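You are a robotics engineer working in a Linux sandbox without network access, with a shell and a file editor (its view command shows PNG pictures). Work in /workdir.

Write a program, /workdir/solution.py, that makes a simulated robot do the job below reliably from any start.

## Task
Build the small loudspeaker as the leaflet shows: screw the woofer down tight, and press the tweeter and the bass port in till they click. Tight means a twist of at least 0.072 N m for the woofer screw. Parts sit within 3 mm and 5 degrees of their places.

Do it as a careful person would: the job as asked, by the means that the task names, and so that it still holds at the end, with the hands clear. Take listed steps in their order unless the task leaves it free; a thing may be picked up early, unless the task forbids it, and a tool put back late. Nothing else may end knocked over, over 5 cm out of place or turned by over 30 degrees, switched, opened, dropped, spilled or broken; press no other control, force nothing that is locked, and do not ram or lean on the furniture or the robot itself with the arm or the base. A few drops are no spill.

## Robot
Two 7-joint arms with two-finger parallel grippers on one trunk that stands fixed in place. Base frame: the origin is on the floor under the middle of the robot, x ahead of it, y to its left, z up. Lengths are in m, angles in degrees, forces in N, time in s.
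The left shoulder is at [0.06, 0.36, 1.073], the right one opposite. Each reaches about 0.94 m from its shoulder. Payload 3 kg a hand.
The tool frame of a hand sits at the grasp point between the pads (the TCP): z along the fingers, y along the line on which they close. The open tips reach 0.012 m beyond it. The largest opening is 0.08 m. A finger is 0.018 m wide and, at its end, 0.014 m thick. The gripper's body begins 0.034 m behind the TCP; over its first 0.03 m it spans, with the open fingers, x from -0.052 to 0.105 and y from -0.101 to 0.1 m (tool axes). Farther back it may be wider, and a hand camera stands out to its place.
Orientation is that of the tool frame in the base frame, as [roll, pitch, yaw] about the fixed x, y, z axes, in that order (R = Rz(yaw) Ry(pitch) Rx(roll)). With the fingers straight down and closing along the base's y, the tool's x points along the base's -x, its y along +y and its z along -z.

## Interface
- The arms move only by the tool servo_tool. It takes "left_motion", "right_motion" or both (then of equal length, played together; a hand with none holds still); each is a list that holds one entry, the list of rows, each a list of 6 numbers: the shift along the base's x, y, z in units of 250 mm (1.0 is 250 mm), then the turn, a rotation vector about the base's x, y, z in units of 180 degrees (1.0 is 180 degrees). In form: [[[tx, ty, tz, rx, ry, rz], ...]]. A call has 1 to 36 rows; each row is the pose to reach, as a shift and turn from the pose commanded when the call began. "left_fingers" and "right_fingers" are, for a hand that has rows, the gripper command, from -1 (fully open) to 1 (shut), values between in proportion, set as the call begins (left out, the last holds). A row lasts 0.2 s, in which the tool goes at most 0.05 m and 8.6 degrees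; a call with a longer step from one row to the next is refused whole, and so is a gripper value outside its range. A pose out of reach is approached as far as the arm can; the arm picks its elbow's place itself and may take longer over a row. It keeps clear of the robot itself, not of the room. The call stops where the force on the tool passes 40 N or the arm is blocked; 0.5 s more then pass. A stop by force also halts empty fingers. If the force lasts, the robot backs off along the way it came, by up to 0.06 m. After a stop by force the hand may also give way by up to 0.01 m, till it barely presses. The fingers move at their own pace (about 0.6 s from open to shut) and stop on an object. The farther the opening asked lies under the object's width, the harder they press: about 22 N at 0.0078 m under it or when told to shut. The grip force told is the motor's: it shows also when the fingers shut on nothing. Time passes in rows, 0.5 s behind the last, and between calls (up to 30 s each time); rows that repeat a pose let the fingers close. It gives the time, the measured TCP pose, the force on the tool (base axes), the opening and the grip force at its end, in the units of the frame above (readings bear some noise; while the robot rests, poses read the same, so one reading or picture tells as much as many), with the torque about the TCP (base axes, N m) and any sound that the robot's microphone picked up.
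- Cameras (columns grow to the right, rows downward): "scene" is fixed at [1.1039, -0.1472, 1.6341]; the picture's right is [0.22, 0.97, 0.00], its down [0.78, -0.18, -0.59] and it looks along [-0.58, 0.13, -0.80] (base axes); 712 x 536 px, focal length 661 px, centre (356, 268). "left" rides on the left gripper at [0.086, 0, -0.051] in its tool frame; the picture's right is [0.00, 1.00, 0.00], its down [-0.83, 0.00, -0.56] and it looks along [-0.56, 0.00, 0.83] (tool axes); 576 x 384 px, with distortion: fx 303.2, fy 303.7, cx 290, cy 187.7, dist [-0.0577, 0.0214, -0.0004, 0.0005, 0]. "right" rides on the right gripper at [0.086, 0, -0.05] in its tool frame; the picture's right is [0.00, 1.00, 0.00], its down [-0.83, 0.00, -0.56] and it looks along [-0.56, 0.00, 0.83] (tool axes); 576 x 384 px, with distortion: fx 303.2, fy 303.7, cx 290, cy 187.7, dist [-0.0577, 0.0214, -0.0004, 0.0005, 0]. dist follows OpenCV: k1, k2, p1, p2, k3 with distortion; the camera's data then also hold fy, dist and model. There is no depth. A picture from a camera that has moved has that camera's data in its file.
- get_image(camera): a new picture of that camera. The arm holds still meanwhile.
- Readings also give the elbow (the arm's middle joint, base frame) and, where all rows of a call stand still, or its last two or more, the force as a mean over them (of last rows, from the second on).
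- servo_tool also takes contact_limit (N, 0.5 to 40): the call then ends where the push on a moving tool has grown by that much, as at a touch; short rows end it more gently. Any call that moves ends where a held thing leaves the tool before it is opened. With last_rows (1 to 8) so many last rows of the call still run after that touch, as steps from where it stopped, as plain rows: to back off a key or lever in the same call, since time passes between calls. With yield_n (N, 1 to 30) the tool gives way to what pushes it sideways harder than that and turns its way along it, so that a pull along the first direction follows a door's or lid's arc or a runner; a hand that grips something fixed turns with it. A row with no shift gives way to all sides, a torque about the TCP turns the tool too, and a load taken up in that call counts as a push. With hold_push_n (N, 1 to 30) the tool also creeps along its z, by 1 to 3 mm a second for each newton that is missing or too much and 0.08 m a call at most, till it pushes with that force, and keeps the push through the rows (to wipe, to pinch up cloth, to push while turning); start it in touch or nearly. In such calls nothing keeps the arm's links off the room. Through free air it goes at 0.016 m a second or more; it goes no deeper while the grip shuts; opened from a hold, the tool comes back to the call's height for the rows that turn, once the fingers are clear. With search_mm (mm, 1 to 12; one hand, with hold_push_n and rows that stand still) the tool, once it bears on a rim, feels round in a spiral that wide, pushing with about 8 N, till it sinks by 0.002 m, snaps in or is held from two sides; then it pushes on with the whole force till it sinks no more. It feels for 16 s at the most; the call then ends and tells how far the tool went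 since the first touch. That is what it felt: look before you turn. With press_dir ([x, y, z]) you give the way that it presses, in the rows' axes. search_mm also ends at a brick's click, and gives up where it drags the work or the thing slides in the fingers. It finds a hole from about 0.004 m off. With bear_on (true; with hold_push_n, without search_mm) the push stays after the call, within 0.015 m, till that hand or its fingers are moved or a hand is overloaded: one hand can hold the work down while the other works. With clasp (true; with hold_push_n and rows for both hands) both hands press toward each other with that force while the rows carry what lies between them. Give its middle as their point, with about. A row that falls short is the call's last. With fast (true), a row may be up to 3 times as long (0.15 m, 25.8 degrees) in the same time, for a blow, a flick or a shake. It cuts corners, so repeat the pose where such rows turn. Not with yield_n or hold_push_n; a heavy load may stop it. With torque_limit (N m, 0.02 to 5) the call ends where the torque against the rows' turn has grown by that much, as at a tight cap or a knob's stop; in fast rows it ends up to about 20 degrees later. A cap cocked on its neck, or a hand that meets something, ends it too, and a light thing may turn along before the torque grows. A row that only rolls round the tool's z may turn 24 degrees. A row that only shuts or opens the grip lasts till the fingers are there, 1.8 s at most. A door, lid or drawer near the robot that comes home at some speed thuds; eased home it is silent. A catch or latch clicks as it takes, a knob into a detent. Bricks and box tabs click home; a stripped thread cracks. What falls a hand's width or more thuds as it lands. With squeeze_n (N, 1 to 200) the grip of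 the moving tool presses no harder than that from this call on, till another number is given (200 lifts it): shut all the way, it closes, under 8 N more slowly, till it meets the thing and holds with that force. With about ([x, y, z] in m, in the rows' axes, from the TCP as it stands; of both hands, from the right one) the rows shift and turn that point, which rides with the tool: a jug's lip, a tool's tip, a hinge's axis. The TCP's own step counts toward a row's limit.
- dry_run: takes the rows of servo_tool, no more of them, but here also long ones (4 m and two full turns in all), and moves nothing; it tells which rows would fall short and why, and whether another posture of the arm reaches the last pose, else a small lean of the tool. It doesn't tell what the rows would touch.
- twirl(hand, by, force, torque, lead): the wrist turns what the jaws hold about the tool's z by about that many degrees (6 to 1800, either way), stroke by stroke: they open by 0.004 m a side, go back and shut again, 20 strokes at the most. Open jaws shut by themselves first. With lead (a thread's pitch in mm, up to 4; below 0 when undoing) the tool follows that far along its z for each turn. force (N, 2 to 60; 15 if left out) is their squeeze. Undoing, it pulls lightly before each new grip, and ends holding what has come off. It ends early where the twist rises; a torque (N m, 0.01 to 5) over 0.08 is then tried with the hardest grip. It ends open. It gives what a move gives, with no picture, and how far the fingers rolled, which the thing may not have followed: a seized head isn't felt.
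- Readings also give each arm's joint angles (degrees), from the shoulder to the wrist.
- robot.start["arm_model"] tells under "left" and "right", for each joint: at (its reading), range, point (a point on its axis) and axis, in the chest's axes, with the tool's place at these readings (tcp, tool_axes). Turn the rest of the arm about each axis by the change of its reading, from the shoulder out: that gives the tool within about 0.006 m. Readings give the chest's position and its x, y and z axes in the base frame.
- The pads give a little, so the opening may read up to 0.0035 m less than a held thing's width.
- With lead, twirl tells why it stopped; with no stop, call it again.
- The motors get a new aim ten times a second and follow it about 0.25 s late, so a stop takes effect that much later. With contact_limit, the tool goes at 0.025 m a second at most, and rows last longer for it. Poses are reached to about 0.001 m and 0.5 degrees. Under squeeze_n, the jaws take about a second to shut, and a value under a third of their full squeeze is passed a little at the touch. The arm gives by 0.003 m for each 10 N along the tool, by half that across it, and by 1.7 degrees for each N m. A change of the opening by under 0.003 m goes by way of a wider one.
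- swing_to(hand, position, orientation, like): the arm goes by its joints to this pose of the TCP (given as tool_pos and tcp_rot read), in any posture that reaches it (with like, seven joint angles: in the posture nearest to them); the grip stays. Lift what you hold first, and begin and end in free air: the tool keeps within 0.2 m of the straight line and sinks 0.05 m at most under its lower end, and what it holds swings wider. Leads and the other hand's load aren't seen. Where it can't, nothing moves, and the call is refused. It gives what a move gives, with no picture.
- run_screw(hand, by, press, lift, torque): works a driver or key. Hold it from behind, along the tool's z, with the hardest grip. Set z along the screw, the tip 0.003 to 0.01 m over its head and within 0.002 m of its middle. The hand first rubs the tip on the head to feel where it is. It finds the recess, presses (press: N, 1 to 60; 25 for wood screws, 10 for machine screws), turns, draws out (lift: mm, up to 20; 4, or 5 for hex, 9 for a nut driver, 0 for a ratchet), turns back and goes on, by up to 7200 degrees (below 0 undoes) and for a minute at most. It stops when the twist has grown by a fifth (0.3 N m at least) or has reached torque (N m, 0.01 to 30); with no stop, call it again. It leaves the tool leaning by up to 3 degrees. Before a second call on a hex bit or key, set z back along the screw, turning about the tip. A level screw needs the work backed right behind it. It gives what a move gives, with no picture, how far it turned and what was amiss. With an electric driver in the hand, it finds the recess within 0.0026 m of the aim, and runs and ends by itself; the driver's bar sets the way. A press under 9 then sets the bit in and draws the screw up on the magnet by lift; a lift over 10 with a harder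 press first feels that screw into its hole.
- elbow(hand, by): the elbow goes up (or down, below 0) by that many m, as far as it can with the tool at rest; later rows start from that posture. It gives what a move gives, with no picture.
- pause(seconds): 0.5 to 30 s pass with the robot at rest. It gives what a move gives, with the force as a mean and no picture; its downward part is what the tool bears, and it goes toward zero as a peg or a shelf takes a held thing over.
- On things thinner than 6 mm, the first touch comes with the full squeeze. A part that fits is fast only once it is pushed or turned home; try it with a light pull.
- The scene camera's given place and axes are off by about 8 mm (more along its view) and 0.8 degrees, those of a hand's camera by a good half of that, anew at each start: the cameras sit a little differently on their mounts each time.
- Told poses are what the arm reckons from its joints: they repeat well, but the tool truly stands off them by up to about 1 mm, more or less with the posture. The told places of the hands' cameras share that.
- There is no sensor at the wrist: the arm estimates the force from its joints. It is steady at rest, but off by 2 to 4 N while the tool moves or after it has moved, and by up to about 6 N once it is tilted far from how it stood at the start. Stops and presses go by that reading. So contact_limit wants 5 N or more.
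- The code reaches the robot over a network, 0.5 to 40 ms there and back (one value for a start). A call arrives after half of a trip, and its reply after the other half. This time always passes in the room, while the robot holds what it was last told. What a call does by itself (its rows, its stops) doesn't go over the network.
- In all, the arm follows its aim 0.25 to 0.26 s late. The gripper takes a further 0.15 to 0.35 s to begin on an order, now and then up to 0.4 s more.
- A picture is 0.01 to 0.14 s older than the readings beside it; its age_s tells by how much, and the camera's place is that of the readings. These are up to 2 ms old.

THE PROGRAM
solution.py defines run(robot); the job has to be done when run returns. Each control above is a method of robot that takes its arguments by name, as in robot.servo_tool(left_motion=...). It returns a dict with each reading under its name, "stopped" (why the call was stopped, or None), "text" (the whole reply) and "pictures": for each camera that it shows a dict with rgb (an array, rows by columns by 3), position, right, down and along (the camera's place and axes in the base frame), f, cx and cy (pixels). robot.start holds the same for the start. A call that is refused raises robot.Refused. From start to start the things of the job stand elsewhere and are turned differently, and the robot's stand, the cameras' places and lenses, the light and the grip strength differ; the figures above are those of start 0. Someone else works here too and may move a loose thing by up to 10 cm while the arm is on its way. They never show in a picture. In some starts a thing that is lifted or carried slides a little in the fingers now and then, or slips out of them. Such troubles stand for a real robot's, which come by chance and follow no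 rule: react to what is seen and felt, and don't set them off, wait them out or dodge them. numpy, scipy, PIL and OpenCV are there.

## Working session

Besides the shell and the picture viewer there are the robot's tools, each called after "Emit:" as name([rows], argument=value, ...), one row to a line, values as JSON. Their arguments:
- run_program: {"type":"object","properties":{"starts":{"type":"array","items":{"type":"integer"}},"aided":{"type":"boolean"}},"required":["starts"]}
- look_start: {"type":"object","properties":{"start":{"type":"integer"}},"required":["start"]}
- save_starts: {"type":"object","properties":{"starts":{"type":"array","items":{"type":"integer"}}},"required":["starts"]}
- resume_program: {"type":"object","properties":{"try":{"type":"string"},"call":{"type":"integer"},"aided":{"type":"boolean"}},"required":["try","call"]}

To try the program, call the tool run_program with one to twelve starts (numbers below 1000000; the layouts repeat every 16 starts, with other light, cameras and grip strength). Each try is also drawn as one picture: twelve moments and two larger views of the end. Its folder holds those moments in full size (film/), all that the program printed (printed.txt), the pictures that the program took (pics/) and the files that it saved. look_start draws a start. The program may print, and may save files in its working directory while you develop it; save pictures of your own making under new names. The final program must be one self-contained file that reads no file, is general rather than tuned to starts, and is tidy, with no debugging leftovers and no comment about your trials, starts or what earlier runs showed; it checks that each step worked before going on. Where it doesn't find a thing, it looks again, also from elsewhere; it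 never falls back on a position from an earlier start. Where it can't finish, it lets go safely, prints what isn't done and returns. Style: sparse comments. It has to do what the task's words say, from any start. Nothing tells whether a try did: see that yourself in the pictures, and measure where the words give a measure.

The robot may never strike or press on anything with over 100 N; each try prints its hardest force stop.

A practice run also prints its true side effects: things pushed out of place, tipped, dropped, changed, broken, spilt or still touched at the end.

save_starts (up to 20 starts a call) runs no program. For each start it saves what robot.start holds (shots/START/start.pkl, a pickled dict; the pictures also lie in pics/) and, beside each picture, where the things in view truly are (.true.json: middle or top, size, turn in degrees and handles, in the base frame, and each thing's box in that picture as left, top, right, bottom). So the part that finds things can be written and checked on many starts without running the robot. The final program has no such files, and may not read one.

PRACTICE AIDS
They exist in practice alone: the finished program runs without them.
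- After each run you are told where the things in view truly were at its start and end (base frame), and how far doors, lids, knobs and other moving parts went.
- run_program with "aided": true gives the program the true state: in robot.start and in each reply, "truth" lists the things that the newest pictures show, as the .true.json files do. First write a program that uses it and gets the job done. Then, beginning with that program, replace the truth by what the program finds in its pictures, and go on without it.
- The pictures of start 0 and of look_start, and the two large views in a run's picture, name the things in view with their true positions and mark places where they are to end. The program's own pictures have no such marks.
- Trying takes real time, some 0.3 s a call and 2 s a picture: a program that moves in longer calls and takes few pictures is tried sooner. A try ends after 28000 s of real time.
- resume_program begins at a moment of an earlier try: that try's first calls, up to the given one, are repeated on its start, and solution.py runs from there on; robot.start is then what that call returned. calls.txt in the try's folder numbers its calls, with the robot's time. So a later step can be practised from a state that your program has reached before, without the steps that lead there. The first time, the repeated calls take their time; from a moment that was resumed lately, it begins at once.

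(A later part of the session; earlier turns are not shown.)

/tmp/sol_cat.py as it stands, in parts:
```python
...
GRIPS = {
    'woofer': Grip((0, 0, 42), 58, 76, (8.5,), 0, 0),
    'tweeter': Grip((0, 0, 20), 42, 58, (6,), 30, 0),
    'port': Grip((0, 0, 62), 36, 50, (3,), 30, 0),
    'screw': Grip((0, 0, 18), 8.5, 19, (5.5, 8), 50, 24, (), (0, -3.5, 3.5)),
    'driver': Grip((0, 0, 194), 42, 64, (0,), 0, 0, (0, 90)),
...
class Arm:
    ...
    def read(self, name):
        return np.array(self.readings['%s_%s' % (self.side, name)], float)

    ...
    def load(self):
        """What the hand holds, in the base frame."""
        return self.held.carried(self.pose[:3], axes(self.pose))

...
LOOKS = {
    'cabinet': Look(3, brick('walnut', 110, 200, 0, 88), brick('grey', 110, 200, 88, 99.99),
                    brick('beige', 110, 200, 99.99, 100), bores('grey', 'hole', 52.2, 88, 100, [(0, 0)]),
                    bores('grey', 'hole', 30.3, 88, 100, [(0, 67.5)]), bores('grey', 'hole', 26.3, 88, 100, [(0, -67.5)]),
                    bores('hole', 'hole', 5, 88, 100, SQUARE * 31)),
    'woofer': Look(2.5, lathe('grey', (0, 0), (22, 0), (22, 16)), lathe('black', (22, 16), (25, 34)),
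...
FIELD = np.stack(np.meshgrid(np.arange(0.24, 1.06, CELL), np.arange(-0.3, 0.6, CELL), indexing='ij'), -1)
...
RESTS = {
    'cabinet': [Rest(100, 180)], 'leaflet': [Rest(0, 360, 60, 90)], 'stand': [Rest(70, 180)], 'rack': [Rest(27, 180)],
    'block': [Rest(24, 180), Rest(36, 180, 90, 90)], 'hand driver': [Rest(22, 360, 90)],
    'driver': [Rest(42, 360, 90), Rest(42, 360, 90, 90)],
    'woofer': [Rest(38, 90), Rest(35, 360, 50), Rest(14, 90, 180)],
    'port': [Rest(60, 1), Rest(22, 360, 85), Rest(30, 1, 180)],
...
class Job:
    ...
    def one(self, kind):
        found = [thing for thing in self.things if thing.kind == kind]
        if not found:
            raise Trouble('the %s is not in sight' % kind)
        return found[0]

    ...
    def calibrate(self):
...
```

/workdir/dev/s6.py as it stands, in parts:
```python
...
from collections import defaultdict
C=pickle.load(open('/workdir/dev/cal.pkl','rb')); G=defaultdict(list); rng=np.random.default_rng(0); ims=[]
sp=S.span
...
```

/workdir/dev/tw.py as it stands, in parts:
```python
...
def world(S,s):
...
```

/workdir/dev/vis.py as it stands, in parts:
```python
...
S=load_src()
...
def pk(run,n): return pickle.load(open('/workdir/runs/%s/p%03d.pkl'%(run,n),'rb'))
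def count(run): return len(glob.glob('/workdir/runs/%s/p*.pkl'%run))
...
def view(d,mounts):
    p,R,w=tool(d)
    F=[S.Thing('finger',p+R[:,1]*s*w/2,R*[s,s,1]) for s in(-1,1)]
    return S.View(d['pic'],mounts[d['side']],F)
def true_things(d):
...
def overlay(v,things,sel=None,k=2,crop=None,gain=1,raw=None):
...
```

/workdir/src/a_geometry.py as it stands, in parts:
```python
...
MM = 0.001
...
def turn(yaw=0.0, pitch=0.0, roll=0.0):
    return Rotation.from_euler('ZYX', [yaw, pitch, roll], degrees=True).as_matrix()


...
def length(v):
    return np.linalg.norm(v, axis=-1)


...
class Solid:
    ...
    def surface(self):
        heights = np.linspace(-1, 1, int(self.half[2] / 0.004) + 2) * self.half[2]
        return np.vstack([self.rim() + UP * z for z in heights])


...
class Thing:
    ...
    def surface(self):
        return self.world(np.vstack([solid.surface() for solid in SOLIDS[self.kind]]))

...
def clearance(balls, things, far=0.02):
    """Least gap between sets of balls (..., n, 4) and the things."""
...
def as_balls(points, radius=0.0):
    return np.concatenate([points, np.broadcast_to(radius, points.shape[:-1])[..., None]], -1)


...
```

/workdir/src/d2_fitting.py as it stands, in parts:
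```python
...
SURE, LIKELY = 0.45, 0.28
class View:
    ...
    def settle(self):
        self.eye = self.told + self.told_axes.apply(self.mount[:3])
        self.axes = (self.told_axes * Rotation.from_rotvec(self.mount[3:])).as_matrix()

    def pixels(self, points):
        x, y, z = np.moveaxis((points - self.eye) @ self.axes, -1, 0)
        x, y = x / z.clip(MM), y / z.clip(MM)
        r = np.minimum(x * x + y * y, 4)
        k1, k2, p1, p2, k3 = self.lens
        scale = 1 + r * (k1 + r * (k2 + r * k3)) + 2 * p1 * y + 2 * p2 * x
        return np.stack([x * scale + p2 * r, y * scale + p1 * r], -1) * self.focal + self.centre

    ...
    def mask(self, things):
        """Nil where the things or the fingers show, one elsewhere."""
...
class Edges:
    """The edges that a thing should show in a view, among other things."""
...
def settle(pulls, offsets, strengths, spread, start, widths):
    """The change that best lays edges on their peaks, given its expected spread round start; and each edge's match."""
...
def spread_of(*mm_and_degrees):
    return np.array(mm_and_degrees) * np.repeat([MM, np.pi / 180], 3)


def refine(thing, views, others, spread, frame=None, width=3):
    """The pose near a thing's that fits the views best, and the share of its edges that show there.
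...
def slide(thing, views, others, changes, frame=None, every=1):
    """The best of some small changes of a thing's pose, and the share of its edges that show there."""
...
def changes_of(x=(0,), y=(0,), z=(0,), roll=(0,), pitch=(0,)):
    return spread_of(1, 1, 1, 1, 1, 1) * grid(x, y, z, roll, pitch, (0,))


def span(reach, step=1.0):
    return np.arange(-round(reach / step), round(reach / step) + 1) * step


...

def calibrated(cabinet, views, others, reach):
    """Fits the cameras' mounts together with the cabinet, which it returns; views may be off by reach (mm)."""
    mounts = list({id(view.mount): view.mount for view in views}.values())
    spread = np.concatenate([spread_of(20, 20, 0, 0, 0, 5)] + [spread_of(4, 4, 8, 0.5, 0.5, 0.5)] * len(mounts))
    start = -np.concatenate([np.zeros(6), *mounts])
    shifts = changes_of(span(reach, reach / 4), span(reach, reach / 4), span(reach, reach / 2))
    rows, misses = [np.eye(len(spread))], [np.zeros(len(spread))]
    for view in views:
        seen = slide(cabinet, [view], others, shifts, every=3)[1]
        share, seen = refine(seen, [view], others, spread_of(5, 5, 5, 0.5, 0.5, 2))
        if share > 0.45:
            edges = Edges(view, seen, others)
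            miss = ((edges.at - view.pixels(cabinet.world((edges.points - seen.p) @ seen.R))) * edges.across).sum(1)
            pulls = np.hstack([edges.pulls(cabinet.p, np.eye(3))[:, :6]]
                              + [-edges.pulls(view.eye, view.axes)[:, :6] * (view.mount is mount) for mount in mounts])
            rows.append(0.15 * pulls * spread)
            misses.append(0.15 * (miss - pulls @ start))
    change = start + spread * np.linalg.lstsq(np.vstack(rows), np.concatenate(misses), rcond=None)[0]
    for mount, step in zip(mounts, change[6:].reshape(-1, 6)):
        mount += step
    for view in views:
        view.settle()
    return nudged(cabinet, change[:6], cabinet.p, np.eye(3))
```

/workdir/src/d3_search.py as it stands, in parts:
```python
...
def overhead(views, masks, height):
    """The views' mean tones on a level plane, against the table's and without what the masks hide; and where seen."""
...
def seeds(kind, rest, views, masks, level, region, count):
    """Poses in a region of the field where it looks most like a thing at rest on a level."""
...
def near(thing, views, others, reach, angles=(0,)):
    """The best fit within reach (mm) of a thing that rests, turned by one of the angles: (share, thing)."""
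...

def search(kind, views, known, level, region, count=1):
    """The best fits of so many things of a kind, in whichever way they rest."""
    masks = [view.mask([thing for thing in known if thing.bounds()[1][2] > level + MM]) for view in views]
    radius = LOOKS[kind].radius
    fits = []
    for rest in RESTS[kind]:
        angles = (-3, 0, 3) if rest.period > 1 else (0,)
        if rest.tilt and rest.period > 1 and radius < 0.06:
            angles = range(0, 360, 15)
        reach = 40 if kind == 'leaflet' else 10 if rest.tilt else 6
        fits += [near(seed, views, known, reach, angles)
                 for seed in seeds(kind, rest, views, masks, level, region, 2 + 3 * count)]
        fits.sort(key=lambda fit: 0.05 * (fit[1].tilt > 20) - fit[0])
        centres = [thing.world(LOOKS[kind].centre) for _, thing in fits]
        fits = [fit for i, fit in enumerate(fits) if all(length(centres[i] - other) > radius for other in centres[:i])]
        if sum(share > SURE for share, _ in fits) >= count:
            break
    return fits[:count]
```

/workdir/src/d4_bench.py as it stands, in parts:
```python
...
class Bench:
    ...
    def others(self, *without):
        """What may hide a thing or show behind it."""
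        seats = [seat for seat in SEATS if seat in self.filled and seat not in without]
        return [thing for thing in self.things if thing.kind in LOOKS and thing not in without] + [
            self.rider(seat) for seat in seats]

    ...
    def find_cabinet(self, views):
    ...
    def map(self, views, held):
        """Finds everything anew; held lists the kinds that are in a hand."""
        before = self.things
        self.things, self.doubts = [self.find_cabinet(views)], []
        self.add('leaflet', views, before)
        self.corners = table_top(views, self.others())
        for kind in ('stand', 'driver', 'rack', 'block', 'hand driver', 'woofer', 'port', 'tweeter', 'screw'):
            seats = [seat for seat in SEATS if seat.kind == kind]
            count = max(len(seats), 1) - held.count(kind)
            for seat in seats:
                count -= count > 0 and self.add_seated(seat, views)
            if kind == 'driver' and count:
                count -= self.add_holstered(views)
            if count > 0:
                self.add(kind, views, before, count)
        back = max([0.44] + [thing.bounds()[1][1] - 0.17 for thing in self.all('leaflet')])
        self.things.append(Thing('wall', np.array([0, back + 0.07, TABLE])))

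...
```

View /workdir/start0/pics/000_scene.png

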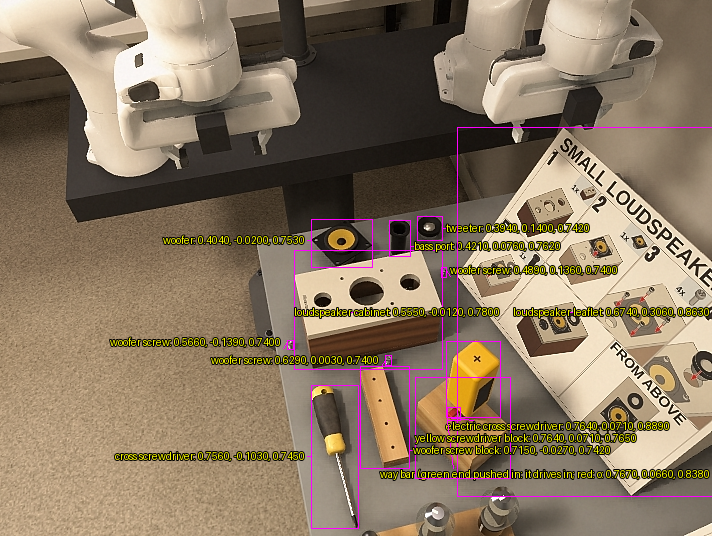

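```bash
cd /workdir && cat dev/tw.py && cat > dev/m1.py <<'EOF'
from vis import *
C=pickle.load(open('/workdir/dev/cal.pkl','rb'))
for run in sys.argv[1:] or C:
    M={'left':np.zeros(6),'right':np.zeros(6)}; D=[pk(run,n) for n in range(1,18)]; V=[view(d,M) for d in D]
    T=[]
    for d in D:
        for t in true_things(d):
            if not any(o.kind==t.kind and S.length(o.p-t.p)<.01 for o in T): T.append(t)
    t0=time.time(); B=S.Bench()
    c=B.find_cabinet(V[:1]); cab=[t for t in T if t.kind=='cabinet'][0]
    print('==',run,'first',(c.p-cab.p)[:2]*1000,round(c.yaw-cab.yaw,1),end=' ')
    c=S.calibrated(c,V[:9],[],12); B.map(V[:9],[]); t1=time.time()
    def rep():
        s=''
        for t in T:
            o=B.all(t.kind)
            if not o: s+=' MISSING '+t.kind; continue
            mid=S.LOOKS[t.kind].centre
            f=min(o,key=lambda f:S.length(f.p-t.p)); e=S.length(f.world(mid)-t.world(mid))*1000
            per={'cabinet':360,'woofer':90,'stand':180,'block':180,'rack':180,'driver':360}.get(t.kind)
            dy=(f.yaw-t.yaw+per/2)%per-per/2 if per else 0
            if e>2.5 or abs(dy)>2 or abs(f.tilt-t.tilt)>3: s+=' %s %.1fmm %.0fdeg t%.0f;'%(t.kind,e,dy,f.tilt)
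        print(s,'n',len(B.things),'filled',len(B.filled),'doubts',[d.kind for d in B.doubts])
    rep()
    c=S.calibrated(B.one('cabinet'),V,B.others(B.one('cabinet')),6); c=S.calibrated(c,V,B.others(B.one('cabinet')),2)
    t2=time.time(); B.map(V,[]); 
    print('   all:',end=''); rep()
    lf=[t for t in T if t.kind=='leaflet'][0]
    print('   wall',B.one('wall').p[1].round(3),'want',max(0.51,(lf.p+S.turn(lf.yaw)[:,1]*.0965)[1]+.15).round(3),'corners',B.corners.ravel(),'times',round(t1-t0),round(time.time()-t2))
EOF
cd dev && timeout 570 python m1.py 2>&1 | tail -60
```

```text
import sys,json,pickle,time,glob
import numpy as np
def load_src(*names):
    g={'__name__':'sol'}
    import types; m=types.ModuleType('sol'); sys.modules['sol']=m
    src=''.join(open(f).read() for f in sorted(glob.glob('/workdir/src/*.py')) if not names or f.split('/')[-1][0] in names)
    open('/tmp/sol_cat.py','w').write(src)
    exec(compile(src,'/tmp/sol_cat.py','exec'),m.__dict__); return m
def truth(s):
    seen={}
    for c in ['scene','left','right']:
        for t in json.load(open(f'/workdir/shots/{s}/pics/000_{c}.true.json'))['things']:
            seen[(t['name'],tuple(t['centre']))]=t
    return list(seen.values())
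SH={5:.1,6:.1,7:.05,10:.1,13:.1}
KIND={'loudspeaker cabinet':'cabinet','woofer':'woofer','tweeter':'tweeter','bass port':'port','woofer screw':'screw','yellow screwdriver block':'stand','woofer screw block':'block','cross screwdriver':'hand driver','loudspeaker leaflet':'leaflet','electric cross screwdriver':'driver'}
def world(S,s):
    sh=SH.get(s%16,0); W=[]
    for t in truth(s%16):
        k=KIND.get(t['name'])
        if not k: continue
        p=np.array([*t['centre'][:2],0.73]); R=S.turn(t['yaw'])
        if k=='driver': p[2]=0.736
        if k=='hand driver': p=p-R[:,0]*0.048
        if k=='leaflet':
            W.append(S.Thing('wall',p+[0,0.15,0])); p=p-R[:,1]*0.0965; R=R@S.turn(0,0,60)
        W.append(S.Thing(k,p,R))
    have={t.kind for t in W}
    if 'stand' not in have:
        d=[t for t in W if t.kind=='driver']
        if not d: d=[S.Thing('driver',np.array([.75,.11+sh,.736]))]; W+=d
        W.append(S.Thing('stand',d[0].p*[1,1,0]+[0,0,.73],d[0].R))
    if 'block' not in have: W.append(S.Thing('block',np.array([.715,-.027+sh,.73])))
    if 'hand driver' not in have: W.append(S.Thing('hand driver',np.array([.692,-.1+sh,.73])))
    W+=[S.Thing('rack',np.array([.933,-.012+sh,.73])),S.Thing('table',np.array([1.025,0,.73]))]
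    return W

def topview(S,W,name):
    import cv2
    im=np.full((520,640,3),255,np.uint8); f=lambda p:np.int32(np.c_[(p[:,0]-.3)*900,(.36-p[:,1])*900])
    for t in W:
        if t.kind in('table','wall'): continue
        for sol in S.SOLIDS[t.kind]:
            P=t.world(sol.surface()); P=P[P[:,2]>.729]
            cv2.polylines(im,[cv2.convexHull(f(P))],True,(0,0,255) if t.kind=='screw' else (0,0,0),1)
        cv2.putText(im,t.kind[:4],tuple(map(int,f(t.p[None])[0])),0,.4,(200,0,0),1)
    cv2.putText(im,name,(10,20),0,.7,(0,0,0),2); return im
== 034_start10 first [ 2.27 -7.46] 0.2 Traceback (most recent call last):
  File "/workdir/dev/m1.py", line 12, in <module>
    c=S.calibrated(c,V[:9],[],12); B.map(V[:9],[]); t1=time.time()
                                   ~~~~~^^^^^^^^^^
  File "/tmp/sol_cat.py", line 1026, in map
    seats = [seat for seat in SEATS if seat.kind == kind]
                                       ^^^^^^^^^
AttributeError: 'str' object has no attribute 'kind'. Did you mean: 'find'?
```

```bash
cd /workdir && mv src/e_job.py src_old_aided/e_job_last.py && cd dev && timeout 570 python m1.py 2>&1 | tail -60
```

```text
== 034_start10 first [ 2.27 -7.46] 0.2  screw 129.9mm 0deg t0; n 15 filled 0 doubts []
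   all: screw 130.1mm 0deg t0; n 15 filled 0 doubts []
   wall 0.577 want 0.583 corners [ 0.34 -0.06  1.06  0.6 ] times 13 18
== 034_start5 first [2.89 1.47] -0.0  screw 136.9mm 0deg t0; screw 2.5mm 0deg t0; driver 8.7mm 180deg t0; leaflet 3.7mm 0deg t60; n 14 filled 0 doubts ['screw']
   all: screw 250.4mm 0deg t0; screw 180.3mm 0deg t0; driver 8.6mm 180deg t0; MISSING block n 13 filled 0 doubts ['block', 'screw', 'screw']
   wall 0.552 want 0.551 corners [ 0.34 -0.06  1.06  0.54] times 23 66
== 034_start6 first [ 3.27 -5.27] 0.3  screw 313.3mm 0deg t0; n 15 filled 0 doubts ['screw']
   all: screw 293.4mm 0deg t0; screw 30.4mm 0deg t0; n 15 filled 0 doubts ['screw']
   wall 0.57 want 0.582 corners [ 0.34 -0.06  1.06  0.52] times 23 35
== 034_start7 first [1.95 3.04] -0.2  screw 67.0mm 0deg t0; screw 2.5mm 0deg t0; port 3.5mm 0deg t0; driver 2.9mm 1deg t0; stand 3.8mm -0deg t0; leaflet 5.1mm 0deg t60; n 15 filled 0 doubts []
   all: leaflet 2.9mm 0deg t60; n 15 filled 0 doubts []
   wall 0.541 want 0.541 corners [ 0.34 -0.11  1.06  0.5 ] times 13 40
== 034_start8 first [-0.36  2.87] 0.0  screw 37.9mm 0deg t0; n 15 filled 0 doubts []
   all: n 15 filled 0 doubts ['screw']
Traceback (most recent call last):
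  File "/workdir/dev/m1.py", line 29, in <module>
    print('   wall',B.one('wall').p[1].round(3),'want',max(0.51,(lf.p+S.turn(lf.yaw)[:,1]*.0965)[1]+.15).round(3),'corners',B.corners.ravel(),'times',round(t1-t0),round(time.time()-t2))
                                                       ^^^^^^^^^^^^^^^^^^^^^^^^^^^^^^^^^^^^^^^^^^^^^^^^^^^^^^^
AttributeError: 'float' object has no attribute 'round'
```

```bash
cd /workdir/dev && cat > m2.py <<'EOF'
from vis import *
C=pickle.load(open('/workdir/dev/cal.pkl','rb'))
for run in sys.argv[1:] or C:
    M,c,O=C[run]; D=[pk(run,n) for n in range(1,18)]; V=[view(d,M) for d in D]
    T=[S.Thing('cabinet',*c)]+[S.Thing(*o) for o in O]
    known=[t for t in T if t.kind!='screw']; sc=[t for t in T if t.kind=='screw']
    print('==',run)
    for VV in (V[:9],V):
        masks=[v.mask(known) for v in VV]; region=(S.length(S.FIELD-c[0][:2])<0.4)&(S.FIELD[...,0]>.335)
        sd=list(S.seeds('screw',S.RESTS['screw'][0],VV,masks,S.TABLE,region,14))
        out=[]
        for s in sd:
            sh,f=S.near(s,VV,known,6); e=min(S.length(f.p-t.p) for t in sc)*1000; e0=min(S.length(s.p-t.p) for t in sc)*1000
            out.append('%s%.2f'%('T' if e<3 else 't(%.0f,%.0f)'%(e0,e) if e0<15 else 'f',sh)+('@%.2f,%.2f'%tuple(f.p[:2]) if e0>15 and sh>.3 else ''))
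        print('  ',' '.join(out),'| true',[round(S.near(t,VV,known,2)[0],2).item() for t in sc])
EOF
timeout 570 python m2.py 2>&1 | tail -60
```

```text
== 034_start10
   T0.59 f0.29 T0.58 T0.54 f0.26 f0.26 T0.41 f0.18 f0.49@0.78,0.09 f0.21 f0.21 f0.16 f0.12 f0.15 | true [0.54, 0.58, 0.41, 0.59]
   T0.57 f0.27 T0.57 T0.53 f0.27 T0.38 f0.22 f0.21 f0.36@0.78,0.09 f0.17 f0.09 f0.15 f0.08 f0.07 | true [0.53, 0.57, 0.38, 0.57]
== 034_start5
   T0.46 f0.24 T0.40 T0.46 f0.19 f0.22 T0.31 f0.31@0.78,0.09 f0.24 f0.16 f0.33@0.43,0.02 f0.24 f0.20 f0.09 | true [0.31, 0.46, 0.4, 0.46]
   T0.40 T0.38 f0.19 T0.43 f0.22 T0.29 f0.33@0.78,0.09 f0.17 f0.23 f0.06 f0.07 f0.28 f0.18 f0.17 | true [0.29, 0.43, 0.38, 0.4]
== 034_start6
   f0.23 f0.23 T0.47 T0.52 T0.40 f0.20 T0.38 f0.19 f0.14 f0.24 f0.16 f0.21 f0.11 f0.19 | true [0.38, 0.47, 0.4, 0.52]
   f0.21 T0.47 T0.54 f0.22 T0.40 T0.39 f0.18 f0.20 f0.07 f0.08 f0.13 f0.16 f0.19 f0.19 | true [0.4, 0.47, 0.39, 0.54]
== 034_start7
   f0.18 T0.55 T0.58 T0.51 T0.44 f0.23 f0.23 f0.21 f0.17 f0.12 f0.20 f0.13 f0.19 f0.11 | true [0.44, 0.55, 0.58, 0.51]
   T0.54 f0.18 T0.57 T0.51 T0.44 f0.23 f0.18 f0.22 f0.14 f0.22 f0.09 f0.16 f0.10 f0.12 | true [0.44, 0.57, 0.54, 0.51]
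== 034_start8
   T0.63 f0.25 f0.22 T0.51 T0.40 T0.50 f0.26 f0.19 f0.19 f0.46@0.78,-0.01 f0.19 f0.19 f0.10 f0.09 | true [0.51, 0.63, 0.5, 0.4]
   T0.61 f0.22 T0.47 T0.40 f0.24 T0.45 f0.18 f0.18 f0.49@0.78,-0.01 f0.13 f0.18 f0.23 f0.16 f0.05 | true [0.47, 0.61, 0.45, 0.4]
== 034_start9
   T0.63 T0.47 f0.21 T0.39 f0.18 f0.10 T0.31 f0.19 f0.23 f0.17 f0.12 f0.23 f0.20 f0.08 | true [0.63, 0.31, 0.39, 0.47]
   T0.63 T0.47 f0.18 f0.23 T0.41 f0.37@0.78,-0.01 T0.32 f0.19 f0.24 f0.17 f0.13 f0.11 f0.20 f0.15 | true [0.63, 0.32, 0.41, 0.47]
== 035_start27
   T0.65 T0.60 T0.57 f0.22 f0.26 T0.48 f0.19 f0.20 f0.13 f0.12 f0.20 f0.20 f0.21 f0.10 | true [0.56, 0.6, 0.47, 0.65]
   T0.60 T0.59 T0.56 f0.20 T0.47 f0.25 f0.21 f0.19 f0.11 f0.20 f0.10 f0.15 f0.35@0.79,-0.01 f0.18 | true [0.56, 0.59, 0.47, 0.6]
== 035_start28
   f0.26 T0.61 f0.26 T0.53 T0.47 f0.21 T0.48 f0.22 f0.21 f0.13 f0.23 f0.14 f0.53@0.78,-0.01 f0.54@0.77,0.12 | true [0.53, 0.48, 0.47, 0.62]
   f0.26 T0.61 T0.57 T0.45 f0.25 T0.44 f0.22 f0.19 f0.22 f0.54@0.77,0.12 f0.14 f0.15 f0.43@0.79,-0.01 f0.17 | true [0.57, 0.44, 0.45, 0.61]
== 035_start29
   f0.26 T0.48 f0.25 f0.29 T0.40 t(3,7)0.33 f0.20 f0.25 f0.12 T0.38 f0.20 f0.18 f0.13 f0.15 | true [0.37, 0.4, 0.38, 0.48]
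   f0.26 T0.47 T0.41 T0.39 T0.42 f0.27 f0.26 f0.25 f0.16 f0.13 f0.14 f0.14 f0.09 f0.15 | true [0.41, 0.39, 0.41, 0.47]
== 035_start30
   f0.23 T0.55 f0.27 T0.45 T0.52 T0.47 f0.18 f0.21 f0.21 f0.16 f0.18 f0.50@0.78,-0.01 f0.12 f0.12 | true [0.47, 0.45, 0.52, 0.55]
   f0.23 T0.56 T0.49 T0.50 T0.46 f0.24 f0.21 f0.21 f0.17 f0.58@0.78,-0.01 f0.15 f0.20 f0.10 f0.08 | true [0.46, 0.49, 0.5, 0.56]
== 035_start31
   T0.60 T0.56 T0.48 f0.25 T0.38 f0.19 f0.18 f0.25 f0.38@0.78,-0.01 f0.15 f0.23 f0.10 f0.38@0.45,0.02 f0.11 | true [0.39, 0.56, 0.6, 0.48]
   T0.56 T0.46 T0.53 f0.24 T0.39 f0.19 f0.25 f0.45@0.78,-0.01 f0.16 f0.12 f0.19 f0.18 f0.07 f0.19 | true [0.39, 0.53, 0.56, 0.46]
== 035_start37
   T0.52 f0.23 T0.54 f0.26 T0.46 T0.44 f0.19 f0.09 f0.24 f0.31@0.78,0.09 f0.29 f0.25 f0.15 f0.09 | true [0.44, 0.54, 0.47, 0.52]
   f0.23 T0.49 T0.45 T0.56 f0.24 T0.43 f0.17 f0.13 f0.07 f0.24 f0.12 f0.08 f0.25 f0.42@0.78,0.09 | true [0.43, 0.56, 0.49, 0.45]
```

```bash
cd /workdir/dev && cat > m3.py <<'EOF'
from vis import *
C=pickle.load(open('/workdir/dev/cal.pkl','rb')); ims=[]
for run,pt in (('035_start30',(.78,-.01)),('035_start28',(.77,.12)),('035_start31',(.45,.02))):
    M,c,O=C[run]; D=[pk(run,n) for n in range(1,18)]; V=[view(d,M) for d in D]
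    T=[S.Thing('cabinet',*c)]+[S.Thing(*o) for o in O]
    known=[t for t in T if t.kind!='screw']
    sh,f=S.near(S.Thing('screw',np.array([*pt,.73])),V[:9],known,8); print(sh,f.p)
    k=0
    for v in V:
        e=S.Edges(v,f,known)
        if len(e) and k<5: ims.append(overlay(v,known+[f],[f],k=3,crop=200,gain=1.2)); k+=1; print(len(e),end=' ')
    ims+=[np.zeros((200,200,3),np.uint8)]*(5-k)
cv2.imwrite('/tmp/a.png',np.vstack([np.hstack(ims[i:i+5]) for i in range(0,15,5)]))
EOF
python m3.py
```

```text
0.44662755160831047 [ 0.78 -0.01  0.73]
9 16 16 12 14 0.5371226514366298 [0.77 0.12 0.73]
53 0.3375686534049155 [0.45 0.02 0.73]
13 14 119 112 148 
```

View /tmp/a.png

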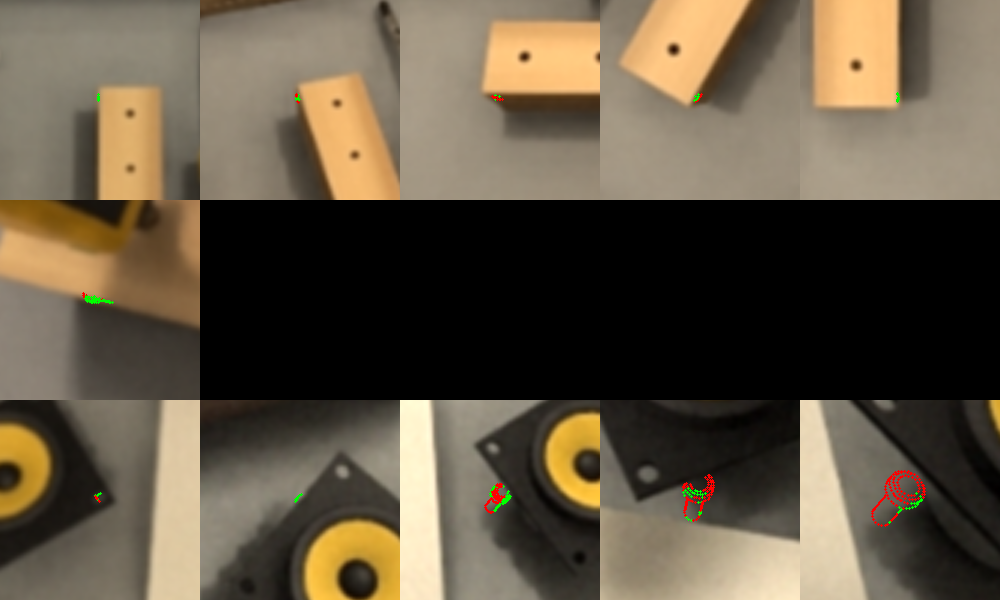

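```bash
cd /workdir/dev && cat > m4.py <<'EOF'
from vis import *
C=pickle.load(open('/workdir/dev/cal.pkl','rb')); ims=[]
run='034_start5'
M,c,O=C[run]; D=[pk(run,n) for n in range(1,18)]; V=[view(d,M) for d in D]
T=[S.Thing('cabinet',*c)]+[S.Thing(*o) for o in O]
for kind in ('block','stand','rack','hand driver'):
  known=[t for t in T if t.kind in ('cabinet','leaflet') or kind!='stand' and t.kind in('stand','driver')]
  t=[t for t in T if t.kind==kind]
  if not t: continue
  t=t[0]
  for VV in (V[:9],V):
    masks=[v.mask(known) for v in VV]; region=(S.FIELD[...,0]>.335)
    sd=list(S.seeds(kind,S.RESTS[kind][0],VV,masks,S.TABLE,region,5))
    print(kind,len(VV),[(round(S.length(s.p-t.p)*1000),round(S.near(s,VV,known,6,(-3,0,3))[0],2).item()) for s in sd],S.near(t,VV,known,2)[0])
b=[t for t in T if t.kind=='block'][0]
print([(len(S.Edges(v,b,known)),round(S.refine(b,[v],known,S.spread_of(1,1,0,0,0,1))[0],2).item()) for v in V])
pic=[S.overhead(VV,[v.mask(known) for v in VV],.754)[0] for VV in (V[:9],V)]
cv2.imwrite('/tmp/a.png',np.hstack([np.clip(np.dstack([p[...,0]*100+128,p[...,0]*100+128+p[...,1]*100,p[...,0]*100+128+p[...,1]*200]),0,255) for p in pic]).astype(np.uint8))
EOF
python m4.py
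```

```text
block 9 [(1, 0.52), (224, 0.09), (264, 0.14), (233, 0.11), (327, 0.06)] 0.5183065335466741
block 17 [(1, 0.48), (224, 0.13), (264, 0.14), (269, 0.13), (234, 0.1)] 0.47702891450614326
stand 9 [(1, 0.48), (26, 0.14), (39, 0.17), (28, 0.12), (524, 0.03)] 0.47799325944785453
stand 17 [(1, 0.45), (26, 0.14), (39, 0.2), (524, 0.03), (27, 0.12)] 0.4528578516075064
hand driver 9 [(3, 0.44), (96, 0.2), (95, 0.21), (267, 0.18), (280, 0.06)] 0.44229765184605024
hand driver 17 [(3, 0.38), (96, 0.2), (267, 0.17), (98, 0.18), (357, 0.09)] 0.3902694121095083
[(176, 0.69), (151, 0.68), (198, 0.72), (198, 0.8), (190, 0.82), (155, 0.54), (162, 0.67), (189, 0.7), (205, 0.81), (72, 0.47), (154, 0.76), (110, 0.78), (117, 0.76), (73, 0.45), (139, 0.8), (71, 0.78), (119, 0.69)]
```

View /tmp/a.png

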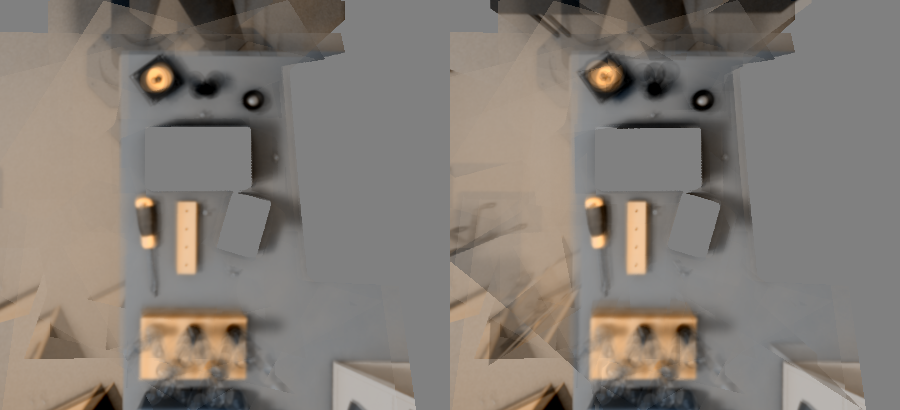

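```bash
cd /workdir/dev && cat > m5.py <<'EOF'
from vis import *
C=pickle.load(open('/workdir/dev/cal.pkl','rb')); u=np.repeat([1000,57.3],3)
for run in sys.argv[1:]:
    M,c,O=C[run]; D=[pk(run,n) for n in range(1,18)]; V=[view(d,M) for d in D]
    print(run,M['left']*u,M['right']*u, D[0]['pic']['f'],D[0]['pic']['dist'])
    T=[S.Thing('cabinet',*c)]+[S.Thing(*o) for o in O]
    for i,v in enumerate(V):
        s='%d %s age%.2f '%(i,D[i]['side'][0],D[i]['pic'].get('age_s',-1))
        for t in T:
            if t.kind in('block','woofer','cabinet','tweeter'):
                o=[x for x in T if x is not t]
                sh,f=S.refine(t,[v],o,S.spread_of(3,3,0,0,0,1)); d=v.pixels(f.world(S.LOOKS[t.kind].centre))-v.pixels(t.world(S.LOOKS[t.kind].centre))
                s+=' %s %.2f (%4.1f %4.1f)'%(t.kind[:3],sh,*d)
        print(s)
EOF
python m5.py 034_start5 034_start6
```

```text
034_start5 [-2.52 -0.13  0.64 -0.09  0.2   0.09] [-1.52 -2.33 -0.63  0.19  0.11  0.16] 303.2 [-0.06  0.02 -0.    0.    0.  ]
0 r age0.01  cab 0.67 ( 0.3 -0.4) woo 0.81 ( 0.9 -0.7) twe 0.77 ( 1.1 -0.6) blo 0.71 ( 0.1 -0.5)
1 r age0.02  cab 0.63 ( 0.1 -0.2) woo 0.79 ( 0.9 -0.5) twe 0.80 ( 1.1 -0.1) blo 0.69 ( 0.0 -0.4)
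2 r age0.02  cab 0.75 ( 0.3  0.4) woo 0.78 ( 0.4  1.1) twe 0.82 ( 0.1  0.8) blo 0.72 ( 0.3 -0.3)
3 r age0.04  cab 0.65 (-1.0  0.9) woo 0.25 (-0.9  1.3) twe 0.00 ( 0.0  0.0) blo 0.80 (-0.3  0.9)
4 r age0.04  cab 0.76 (-2.8  0.7) woo 0.00 ( 0.0  0.0) twe 0.00 ( 0.0  0.0) blo 0.83 (-1.6  0.7)
5 l age0.01  cab 0.70 (-0.3  0.9) woo 0.74 ( 0.8  0.4) twe 0.60 ( 0.7  0.8) blo 0.53 (-1.2  1.2)
6 l age0.01  cab 0.74 ( 0.6 -0.1) woo 0.59 ( 0.1 -1.3) twe 0.68 ( 0.9 -1.3) blo 0.65 ( 1.4  1.1)
7 l age0.02  cab 0.74 ( 0.0 -0.1) woo 0.00 ( 0.0  0.0) twe 0.75 (-0.8 -0.6) blo 0.71 ( 1.5  0.5)
8 l age0.03  cab 0.82 (-0.7 -0.6) woo 0.00 ( 0.0  0.0) twe 0.00 ( 0.0  0.0) blo 0.81 ( 1.1 -0.7)
9 l age0.03  cab 0.85 ( 2.0 -1.5) woo 0.86 ( 0.2  0.3) twe 0.70 (-0.5 -1.0) blo 0.51 ( 4.3 -1.0)
10 l age0.05  cab 0.84 ( 1.3  0.0) woo 0.83 ( 0.6 -1.5) twe 0.00 ( 0.0  0.0) blo 0.76 ( 1.1  2.2)
11 l age0.03  cab 0.85 (-0.5  1.0) woo 0.73 ( 1.1  1.2) twe 0.83 ( 0.5  2.0) blo 0.83 (-1.8  1.4)
12 l age0.03  cab 0.64 (-2.8 -0.3) woo 0.00 ( 0.0  0.0) twe 0.89 (-1.5  1.0) blo 0.80 (-3.2 -0.2)
13 r age0.04  cab 0.82 (-0.6  2.3) woo 0.66 (-1.4  1.7) twe 0.74 (-1.4  1.4) blo 0.56 (-0.5 -4.4)
14 r age0.04  cab 0.81 ( 1.3  1.6) woo 0.72 ( 1.2  2.9) twe 0.79 ( 1.0  1.6) blo 0.81 ( 2.8  0.0)
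15 r age0.03  cab 0.80 ( 1.1 -1.1) woo 0.66 ( 1.6 -2.2) twe 0.82 ( 2.5 -1.5) blo 0.79 (-0.4 -1.4)
16 r age0.02  cab 0.66 (-0.7 -1.2) woo 0.77 (-0.4 -2.7) twe 0.00 ( 0.0  0.0) blo 0.72 (-1.4 -0.6)
034_start6 [-1.53 -4.72 -4.24 -0.08 -0.28 -0.27] [ 5.07 -0.81 -7.25  0.22 -0.04  0.01] 303.2 [-0.06  0.02 -0.    0.    0.  ]
0 r age0.04  cab 0.71 ( 0.1 -0.2) woo 0.87 (-0.0 -0.9) twe 0.80 (-0.2 -1.0) blo 0.69 ( 0.7 -0.4)
1 r age0.02  cab 0.74 ( 0.2  0.2) woo 0.90 ( 0.4 -0.5) twe 0.80 ( 0.2 -0.5) blo 0.56 ( 1.0  0.2)
2 r age0.03  cab 0.78 (-0.2  0.0) woo 0.85 ( 0.2 -0.0) twe 0.83 ( 0.4 -0.1) blo 0.71 (-0.6  0.5)
3 r age0.04  cab 0.67 (-0.1  0.3) woo 0.00 ( 0.0  0.0) twe 0.00 ( 0.0  0.0) blo 0.76 (-0.7  0.6)
4 r age0.02  cab 0.83 ( 0.7 -0.0) woo 0.00 ( 0.0  0.0) twe 0.00 ( 0.0  0.0) blo 0.83 (-0.0  0.1)
5 l age0.04  cab 0.70 (-0.1 -0.3) woo 0.80 (-0.4 -1.0) twe 0.76 (-0.5 -1.1) blo 0.51 (-0.5 -0.4)
6 l age0.05  cab 0.77 (-0.1 -0.1) woo 0.79 (-0.6 -0.0) twe 0.74 (-0.9  0.4) blo 0.54 ( 0.0 -0.4)
7 l age0.02  cab 0.81 ( 0.4  0.1) woo 0.00 ( 0.0  0.0) twe 0.00 ( 0.0  0.0) blo 0.62 (-0.2  0.1)
8 l age0.04  cab 0.83 ( 0.7  0.5) woo 0.00 ( 0.0  0.0) twe 0.00 ( 0.0  0.0) blo 0.85 ( 0.2  0.4)
9 l age0.04  cab 0.86 (-0.0  0.8) woo 0.91 (-0.3  1.5) twe 0.87 (-0.1  1.8) blo 0.55 ( 0.7 -5.8)
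10 l age0.05  cab 0.82 (-0.8  0.2) woo 0.76 (-2.0  0.2) twe 0.00 ( 0.0  0.0) blo 0.65 (-1.4 -0.3)
11 l age0.04  cab 0.82 (-0.4 -0.6) woo 0.79 (-0.2 -1.6) twe 0.79 (-0.0 -2.0) blo 0.86 ( 0.1 -0.8)
12 l age0.03  cab 0.77 ( 0.3 -0.4) woo 0.88 ( 1.2 -1.6) twe 0.82 ( 1.4 -1.0) blo 0.78 ( 0.7 -0.3)
13 r age0.03  cab 0.84 (-0.1 -1.0) woo 0.88 ( 0.0  0.4) twe 0.00 ( 0.0  0.0) blo 0.49 (-0.6 -0.4)
14 r age0.03  cab 0.82 (-0.5 -0.1) woo 0.84 ( 0.4 -0.3) twe 0.76 ( 0.5  0.2) blo 0.80 (-0.2  0.5)
15 r age0.03  cab 0.80 ( 0.5  0.3) woo 0.78 ( 0.4 -1.0) twe 0.81 ( 0.3 -1.7) blo 0.83 ( 0.8 -0.1)
16 r age0.05  cab 0.72 ( 1.3  0.2) woo 0.74 ( 0.1 -1.5) twe 0.00 ( 0.0  0.0) blo 0.38 (-0.2 -0.4)
```

```bash
cd /workdir && python - <<'EOF'
import re
p='src/d2_fitting.py'; s=open(p).read()
i=s.index('def calibrated(')
s=s[:i]+'''def calibrate(cabinet, views, others, reach):
    """Fits a camera's mount to its views of the cabinet, which may be off by reach (mm)."""
    mount = views[0].mount
    spread = np.r_[spread_of(20, 20, 0, 0, 0, 5), spread_of(4, 4, 8, 0.5, 0.5, 0.5)]
    start = np.r_[np.zeros(6), -mount]
    shifts = changes_of(span(reach, reach / 4), span(reach, reach / 4), span(reach, reach / 2))
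    rows, misses = [np.eye(12)], [np.zeros(12)]
    for view in views:
        view.settle()
        seen = slide(cabinet, [view], others, shifts, every=3)[1]
        share, seen = refine(seen, [view], others, spread_of(5, 5, 5, 0.5, 0.5, 2))
        if share > SURE:
            edges = Edges(view, seen, others)
            miss = ((edges.at - view.pixels(cabinet.world((edges.points - seen.p) @ seen.R))) * edges.across).sum(1)
            pulls = np.c_[edges.pulls(cabinet.p, np.eye(3))[:, :6], -edges.pulls(view.eye, view.axes)[:, :6]]
            rows.append(0.15 * pulls * spread)
            misses.append(0.15 * (miss - pulls @ start))
    mount += (start + spread * np.linalg.lstsq(np.vstack(rows), np.concatenate(misses), rcond=None)[0])[6:]
    for view in views:
        view.settle()


def align(views, thing, others):
    """Takes up each view's own small error by shifting it till a thing shows in the same place in all."""
    middle = LOOKS[thing.kind].centre * [1, 1, 2]
    for view in views:
        share, seen = refine(thing, [view], others, spread_of(3, 3, 0, 0, 0, 1), width=4)
        if share > SURE:
            view.eye = view.eye + thing.world(middle) - seen.world(middle)
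'''
open(p,'w').write(s)
EOF
cd dev && cat > cal.py <<'EOF'
from vis import *
runs=sorted(os.path.basename(r) for r in glob.glob('/workdir/runs/03[45]_start*') if count(os.path.basename(r))>=17)
out={}
for run in runs:
    M={'left':np.zeros(6),'right':np.zeros(6)}; D=[pk(run,n) for n in range(1,18)]; V=[view(d,M) for d in D]
    T=[]
    for d in D:
        for t in true_things(d):
            if not any(o.kind==t.kind and S.length(o.p-t.p)<.01 for o in T): T.append(t)
    cab=[t for t in T if t.kind=='cabinet'][0]; O=[t for t in T if t is not cab]; t0=time.time(); u=np.repeat([1000,57.3],3)
    print(run)
    for side in M:
        W=[v for v,d in zip(V,D) if d['side']==side]
        S.calibrate(cab,W[:-4],[],12); m1=M[side].copy()
        S.calibrate(cab,W,O,6); S.calibrate(cab,W,O,2)
        res=[]
        for v in W[-4:]:
            sc,f=S.refine(cab,[v],O,S.spread_of(3,3,3,0,0,1)); res.append([*(f.p-cab.p)*1000,f.yaw-cab.yaw,sc])
        res=np.array(res)
        print('   ',side[0],M[side]*u,'far-all',np.abs((m1-M[side])*u).max().round(1),'off',res[:,:4].mean(0),'sd',res[:,:4].std(0))
    out[run]=(M,(cab.p,cab.R),[(t.kind,t.p,t.R) for t in O])
pickle.dump(out,open('/workdir/dev/cal.pkl','wb'))
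EOF
python cal.py
```

```text
034_start10
    l [-1.59 -2.91 -3.48  0.32 -0.44  0.35] far-all 1.8 off [-1.03  0.84 -0.08  0.67] sd [0.09 0.42 0.13 0.06]
    r [ 6.29 -2.26 -5.86 -0.29  0.13 -0.27] far-all 1.9 off [ 0.55  0.09 -0.14  0.47] sd [0.14 0.07 0.16 0.03]
034_start5
    l [-2.05  0.41  0.99 -0.04  0.08 -0.3 ] far-all 1.0 off [ 1.17 -0.6  -0.16 -0.03] sd [0.16 0.42 0.31 0.08]
    r [-1.25 -2.87 -1.31  0.11  0.08 -0.22] far-all 1.4 off [-1.11  1.06 -0.09  0.17] sd [0.09 0.22 0.27 0.02]
034_start6
    l [-1.4  -4.89 -4.44 -0.12 -0.31 -0.1 ] far-all 1.2 off [-0.57 -0.41 -0.01  0.08] sd [0.02 0.1  0.03 0.01]
    r [ 4.35 -0.48 -6.96  0.25  0.08  0.23] far-all 0.9 off [ 0.57 -0.1  -0.09  0.12] sd [0.16 0.05 0.13 0.02]
034_start7
    l [-2.15  2.66  0.98  0.75  0.26  0.13] far-all 3.5 off [ 0.64 -0.84  0.06 -0.09] sd [0.4  0.49 0.31 0.06]
    r [-6.11 -0.   -1.43  0.15  0.29 -0.13] far-all 2.5 off [-0.97 -0.78  0.07 -0.04] sd [0.31 0.14 0.21 0.04]
034_start8
    l [ 0.57 -0.8   3.27  0.07  0.27  0.42] far-all 0.4 off [ 1.56  0.59 -0.01 -0.  ] sd [0.3  0.48 0.3  0.07]
    r [-3.74  0.87 -7.39 -0.14  0.07 -0.38] far-all 0.7 off [ 0.32 -0.43 -0.09  0.28] sd [0.13 0.11 0.2  0.06]
034_start9
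    l [-2.46  0.2   0.59 -0.1   0.65 -0.28] far-all 2.7 off [-1.07 -0.61 -0.14  0.  ] sd [0.07 0.12 0.3  0.08]
    r [ 3.66  4.29 -8.5  -0.77  0.04 -0.41] far-all 1.6 off [ 0.09  0.49 -0.04  0.1 ] sd [0.14 0.08 0.1  0.04]
035_start27
    l [ -0.39  -3.67 -12.19  -0.23  -0.47   0.24] far-all 1.4 off [-0.17  1.15 -0.09 -0.1 ] sd [0.14 0.22 0.07 0.02]
    r [ 0.26 -0.59 -6.57 -0.15  0.27  0.02] far-all 0.6 off [ 0.23  0.24 -0.07  0.06] sd [0.15 0.1  0.14 0.08]
035_start28
    l [ 5.94  1.68  1.71 -0.18  0.61 -0.51] far-all 0.5 off [-0.03  0.63 -0.04 -0.02] sd [0.04 0.1  0.21 0.02]
    r [-0.04 -0.62  1.65  0.05 -0.23  0.3 ] far-all 0.8 off [ 0.09 -0.61 -0.07 -0.05] sd [0.08 0.05 0.11 0.04]
035_start29
    l [-2.94  1.4   3.85 -0.09  0.59  0.25] far-all 2.4 off [-0.23 -1.03 -0.06 -0.02] sd [0.14 0.35 0.34 0.06]
    r [-1.1   0.02  0.46  0.01  0.45  0.14] far-all 1.5 off [-0.41 -0.4  -0.13 -0.11] sd [0.08 0.13 0.3  0.12]
035_start30
    l [-2.58  0.94 -2.3  -0.06  0.08 -0.56] far-all 1.0 off [ 0.51  0.68 -0.13  0.49] sd [0.11 0.22 0.05 0.06]
    r [ 2.2  -5.17  1.1   0.12 -0.16 -0.02] far-all 1.3 off [-0.21  0.06 -0.09  0.32] sd [0.2  0.19 0.26 0.06]
035_start31
    l [-2.06  0.92  2.09 -0.    0.14  0.06] far-all 0.6 off [-0.02 -0.81 -0.11 -0.25] sd [0.13 0.18 0.14 0.05]
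    r [-2.8  -2.1  -1.06 -0.17  0.07 -0.15] far-all 1.3 off [ 0.05  0.04 -0.1  -0.28] sd [0.11 0.13 0.12 0.02]
035_start37
    l [-2.32 -1.89  7.29 -0.21 -0.15 -0.28] far-all 0.9 off [-0.   -0.66 -0.02  0.17] sd [0.16 0.19 0.19 0.04]
    r [  0.1    1.21 -11.56  -0.17   0.23   0.04] far-all 1.1 off [-0.14  0.55 -0.23  0.13] sd [0.13 0.15 0.15 0.02]
```

```bash
cd /workdir && python - <<'EOF'
p='src/d3_search.py'; s=open(p).read()
s=s.replace('''def search(kind, views, known, level, region, count=1):''','''def weighed(fit, views, known):
    """A fit counts less where little of the thing shows, and not at all inside another thing."""
    share, thing = fit
    seen = sum(len(Edges(view, thing, known)) for view in views)
    apart = thing.kind not in GRIPS or clearance(as_balls(thing.surface()), known) > -3.5 * MM
    return share * apart * seen / (seen + 50), thing


def search(kind, views, known, level, region, count=1):''')
s=s.replace('''        fits += [near(seed, views, known, reach, angles)
''','''        fits += [weighed(near(seed, views, known, reach, angles), views, known)
''')
s=s.replace("if sum(share > SURE for share, _ in fits) >= count:","if sum(share > SURE - 0.12 * (kind == 'screw') for share, _ in fits) >= count:")
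open(p,'w').write(s)
p='src/d4_bench.py'; s=open(p).read()
s=s.replace('''        self.things, self.doubts = [self.find_cabinet(views)], []
''','''        self.things, self.doubts = [self.find_cabinet(views)], []
        align(views, self.one('cabinet'), self.others(self.one('cabinet')))
''')
open(p,'w').write(s)
p='dev/m1.py'; s=open(p).read()
s=s.replace("c=S.calibrated(c,V[:9],[],12); B.map(V[:9],[])","W=[[v for v,d in zip(V,D) if d['side']==side] for side in M]; [S.calibrate(c,w[:-4],[],12) for w in W]; B.map(V[:9],[])")
s=s.replace("c=S.calibrated(B.one('cabinet'),V,B.others(B.one('cabinet')),6); c=S.calibrated(c,V,B.others(B.one('cabinet')),2)","c=B.one('cabinet'); [S.calibrate(c,w,B.others(c),r) for w in W for r in (6,2)]")
s=s.replace("max(0.51,(lf.p+S.turn(lf.yaw)[:,1]*.0965)[1]+.15).round(3)","round(max(0.51,(lf.p+S.turn(lf.yaw)[:,1]*.0965)[1]+.15),3)")
s=s.replace("if e>2.5 or","if e>3 and t.kind not in('driver','leaflet') or")
open(p,'w').write(s)
EOF
cd dev && (timeout 570 python m1.py 034_start10 034_start5 034_start6 034_start7 034_start8 034_start9 > /tmp/o1 2>&1 & timeout 570 python m1.py 035_start27 035_start28 035_start29 035_start30 035_start31 035_start37 > /tmp/o2 2>&1; wait; cat /tmp/o1 /tmp/o2)
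```

```text
== 034_start10 first [ 2.27 -7.46] 0.2  n 15 filled 0 doubts []
   all: n 15 filled 0 doubts []
   wall 0.577 want 0.583 corners [ 0.34 -0.06  1.06  0.6 ] times 16 23
== 034_start5 first [2.89 1.47] -0.0  driver 8.3mm -180deg t0; n 15 filled 0 doubts ['screw']
   all: screw 11.5mm 0deg t173; screw 141.1mm 0deg t173; driver 9.0mm 180deg t0; MISSING block n 14 filled 0 doubts ['block', 'screw', 'screw']
   wall 0.552 want 0.551 corners [ 0.34 -0.06  1.06  0.54] times 16 48
== 034_start6 first [ 3.27 -5.27] 0.3  n 15 filled 0 doubts ['screw', 'screw']
   all: n 15 filled 0 doubts ['screw', 'screw']
   wall 0.57 want 0.582 corners [ 0.34 -0.06  1.06  0.52] times 16 23
== 034_start7 first [1.95 3.04] -0.2  screw 3.2mm 0deg t0; stand 3.0mm 0deg t0; n 15 filled 0 doubts ['screw']
   all: n 15 filled 0 doubts []
   wall 0.54 want 0.541 corners [ 0.34 -0.11  1.06  0.49] times 16 23
== 034_start8 first [-0.36  2.87] 0.0  n 15 filled 0 doubts ['screw']
   all: n 15 filled 0 doubts []
   wall 0.535 want 0.51 corners [ 0.34 -0.16  1.06  0.49] times 16 23
== 034_start9 first [-8.24 -3.49] -0.3  screw 7.8mm 0deg t149; screw 162.5mm 0deg t0; MISSING block n 14 filled 0 doubts ['block', 'screw', 'screw', 'screw']
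   all: screw 162.5mm 0deg t0; MISSING block n 14 filled 0 doubts ['block', 'screw', 'screw']
   wall 0.514 want 0.51 corners [ 0.34 -0.16  1.06  0.44] times 32 43
== 035_start27 first [ 1.07 -2.19] 0.1  n 15 filled 0 doubts []
   all: n 15 filled 0 doubts []
   wall 0.51 want 0.51 corners [ 0.34 -0.16  1.06  0.46] times 16 25
== 035_start28 first [0.68 0.99] 0.3  driver 8.9mm -180deg t0; n 15 filled 0 doubts []
   all: driver 9.2mm -180deg t0; n 15 filled 0 doubts []
   wall 0.51 want 0.51 corners [ 0.34 -0.16  1.06  0.41] times 16 23
== 035_start29 first [-1.09 -3.23] -0.1  screw 154.8mm 0deg t0; driver 9.4mm 180deg t0; n 15 filled 0 doubts ['screw', 'screw', 'screw']
   all: driver 9.6mm -180deg t0; n 15 filled 0 doubts ['screw', 'screw']
   wall 0.599 want 0.6 corners [ 0.34 -0.06  1.06  0.48] times 26 22
== 035_start30 first [ 5.13 -0.93] 0.4  n 15 filled 0 doubts []
   all: n 15 filled 0 doubts []
   wall 0.51 want 0.51 corners [ 0.34 -0.16  1.06  0.42] times 16 24
== 035_start31 first [1.25 2.32] -0.4  driver 8.9mm -180deg t0; n 15 filled 0 doubts ['screw']
   all: driver 9.2mm -180deg t0; n 15 filled 0 doubts ['screw']
   wall 0.51 want 0.51 corners [ 0.34 -0.16  1.06  0.44] times 16 21
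== 035_start37 first [-0.64 -1.93] 0.2  driver 9.2mm -180deg t0; n 15 filled 0 doubts []
   all: driver 9.7mm -180deg t0; n 15 filled 0 doubts []
   wall 0.553 want 0.551 corners [ 0.34 -0.06  1.06  0.53] times 17 23
```

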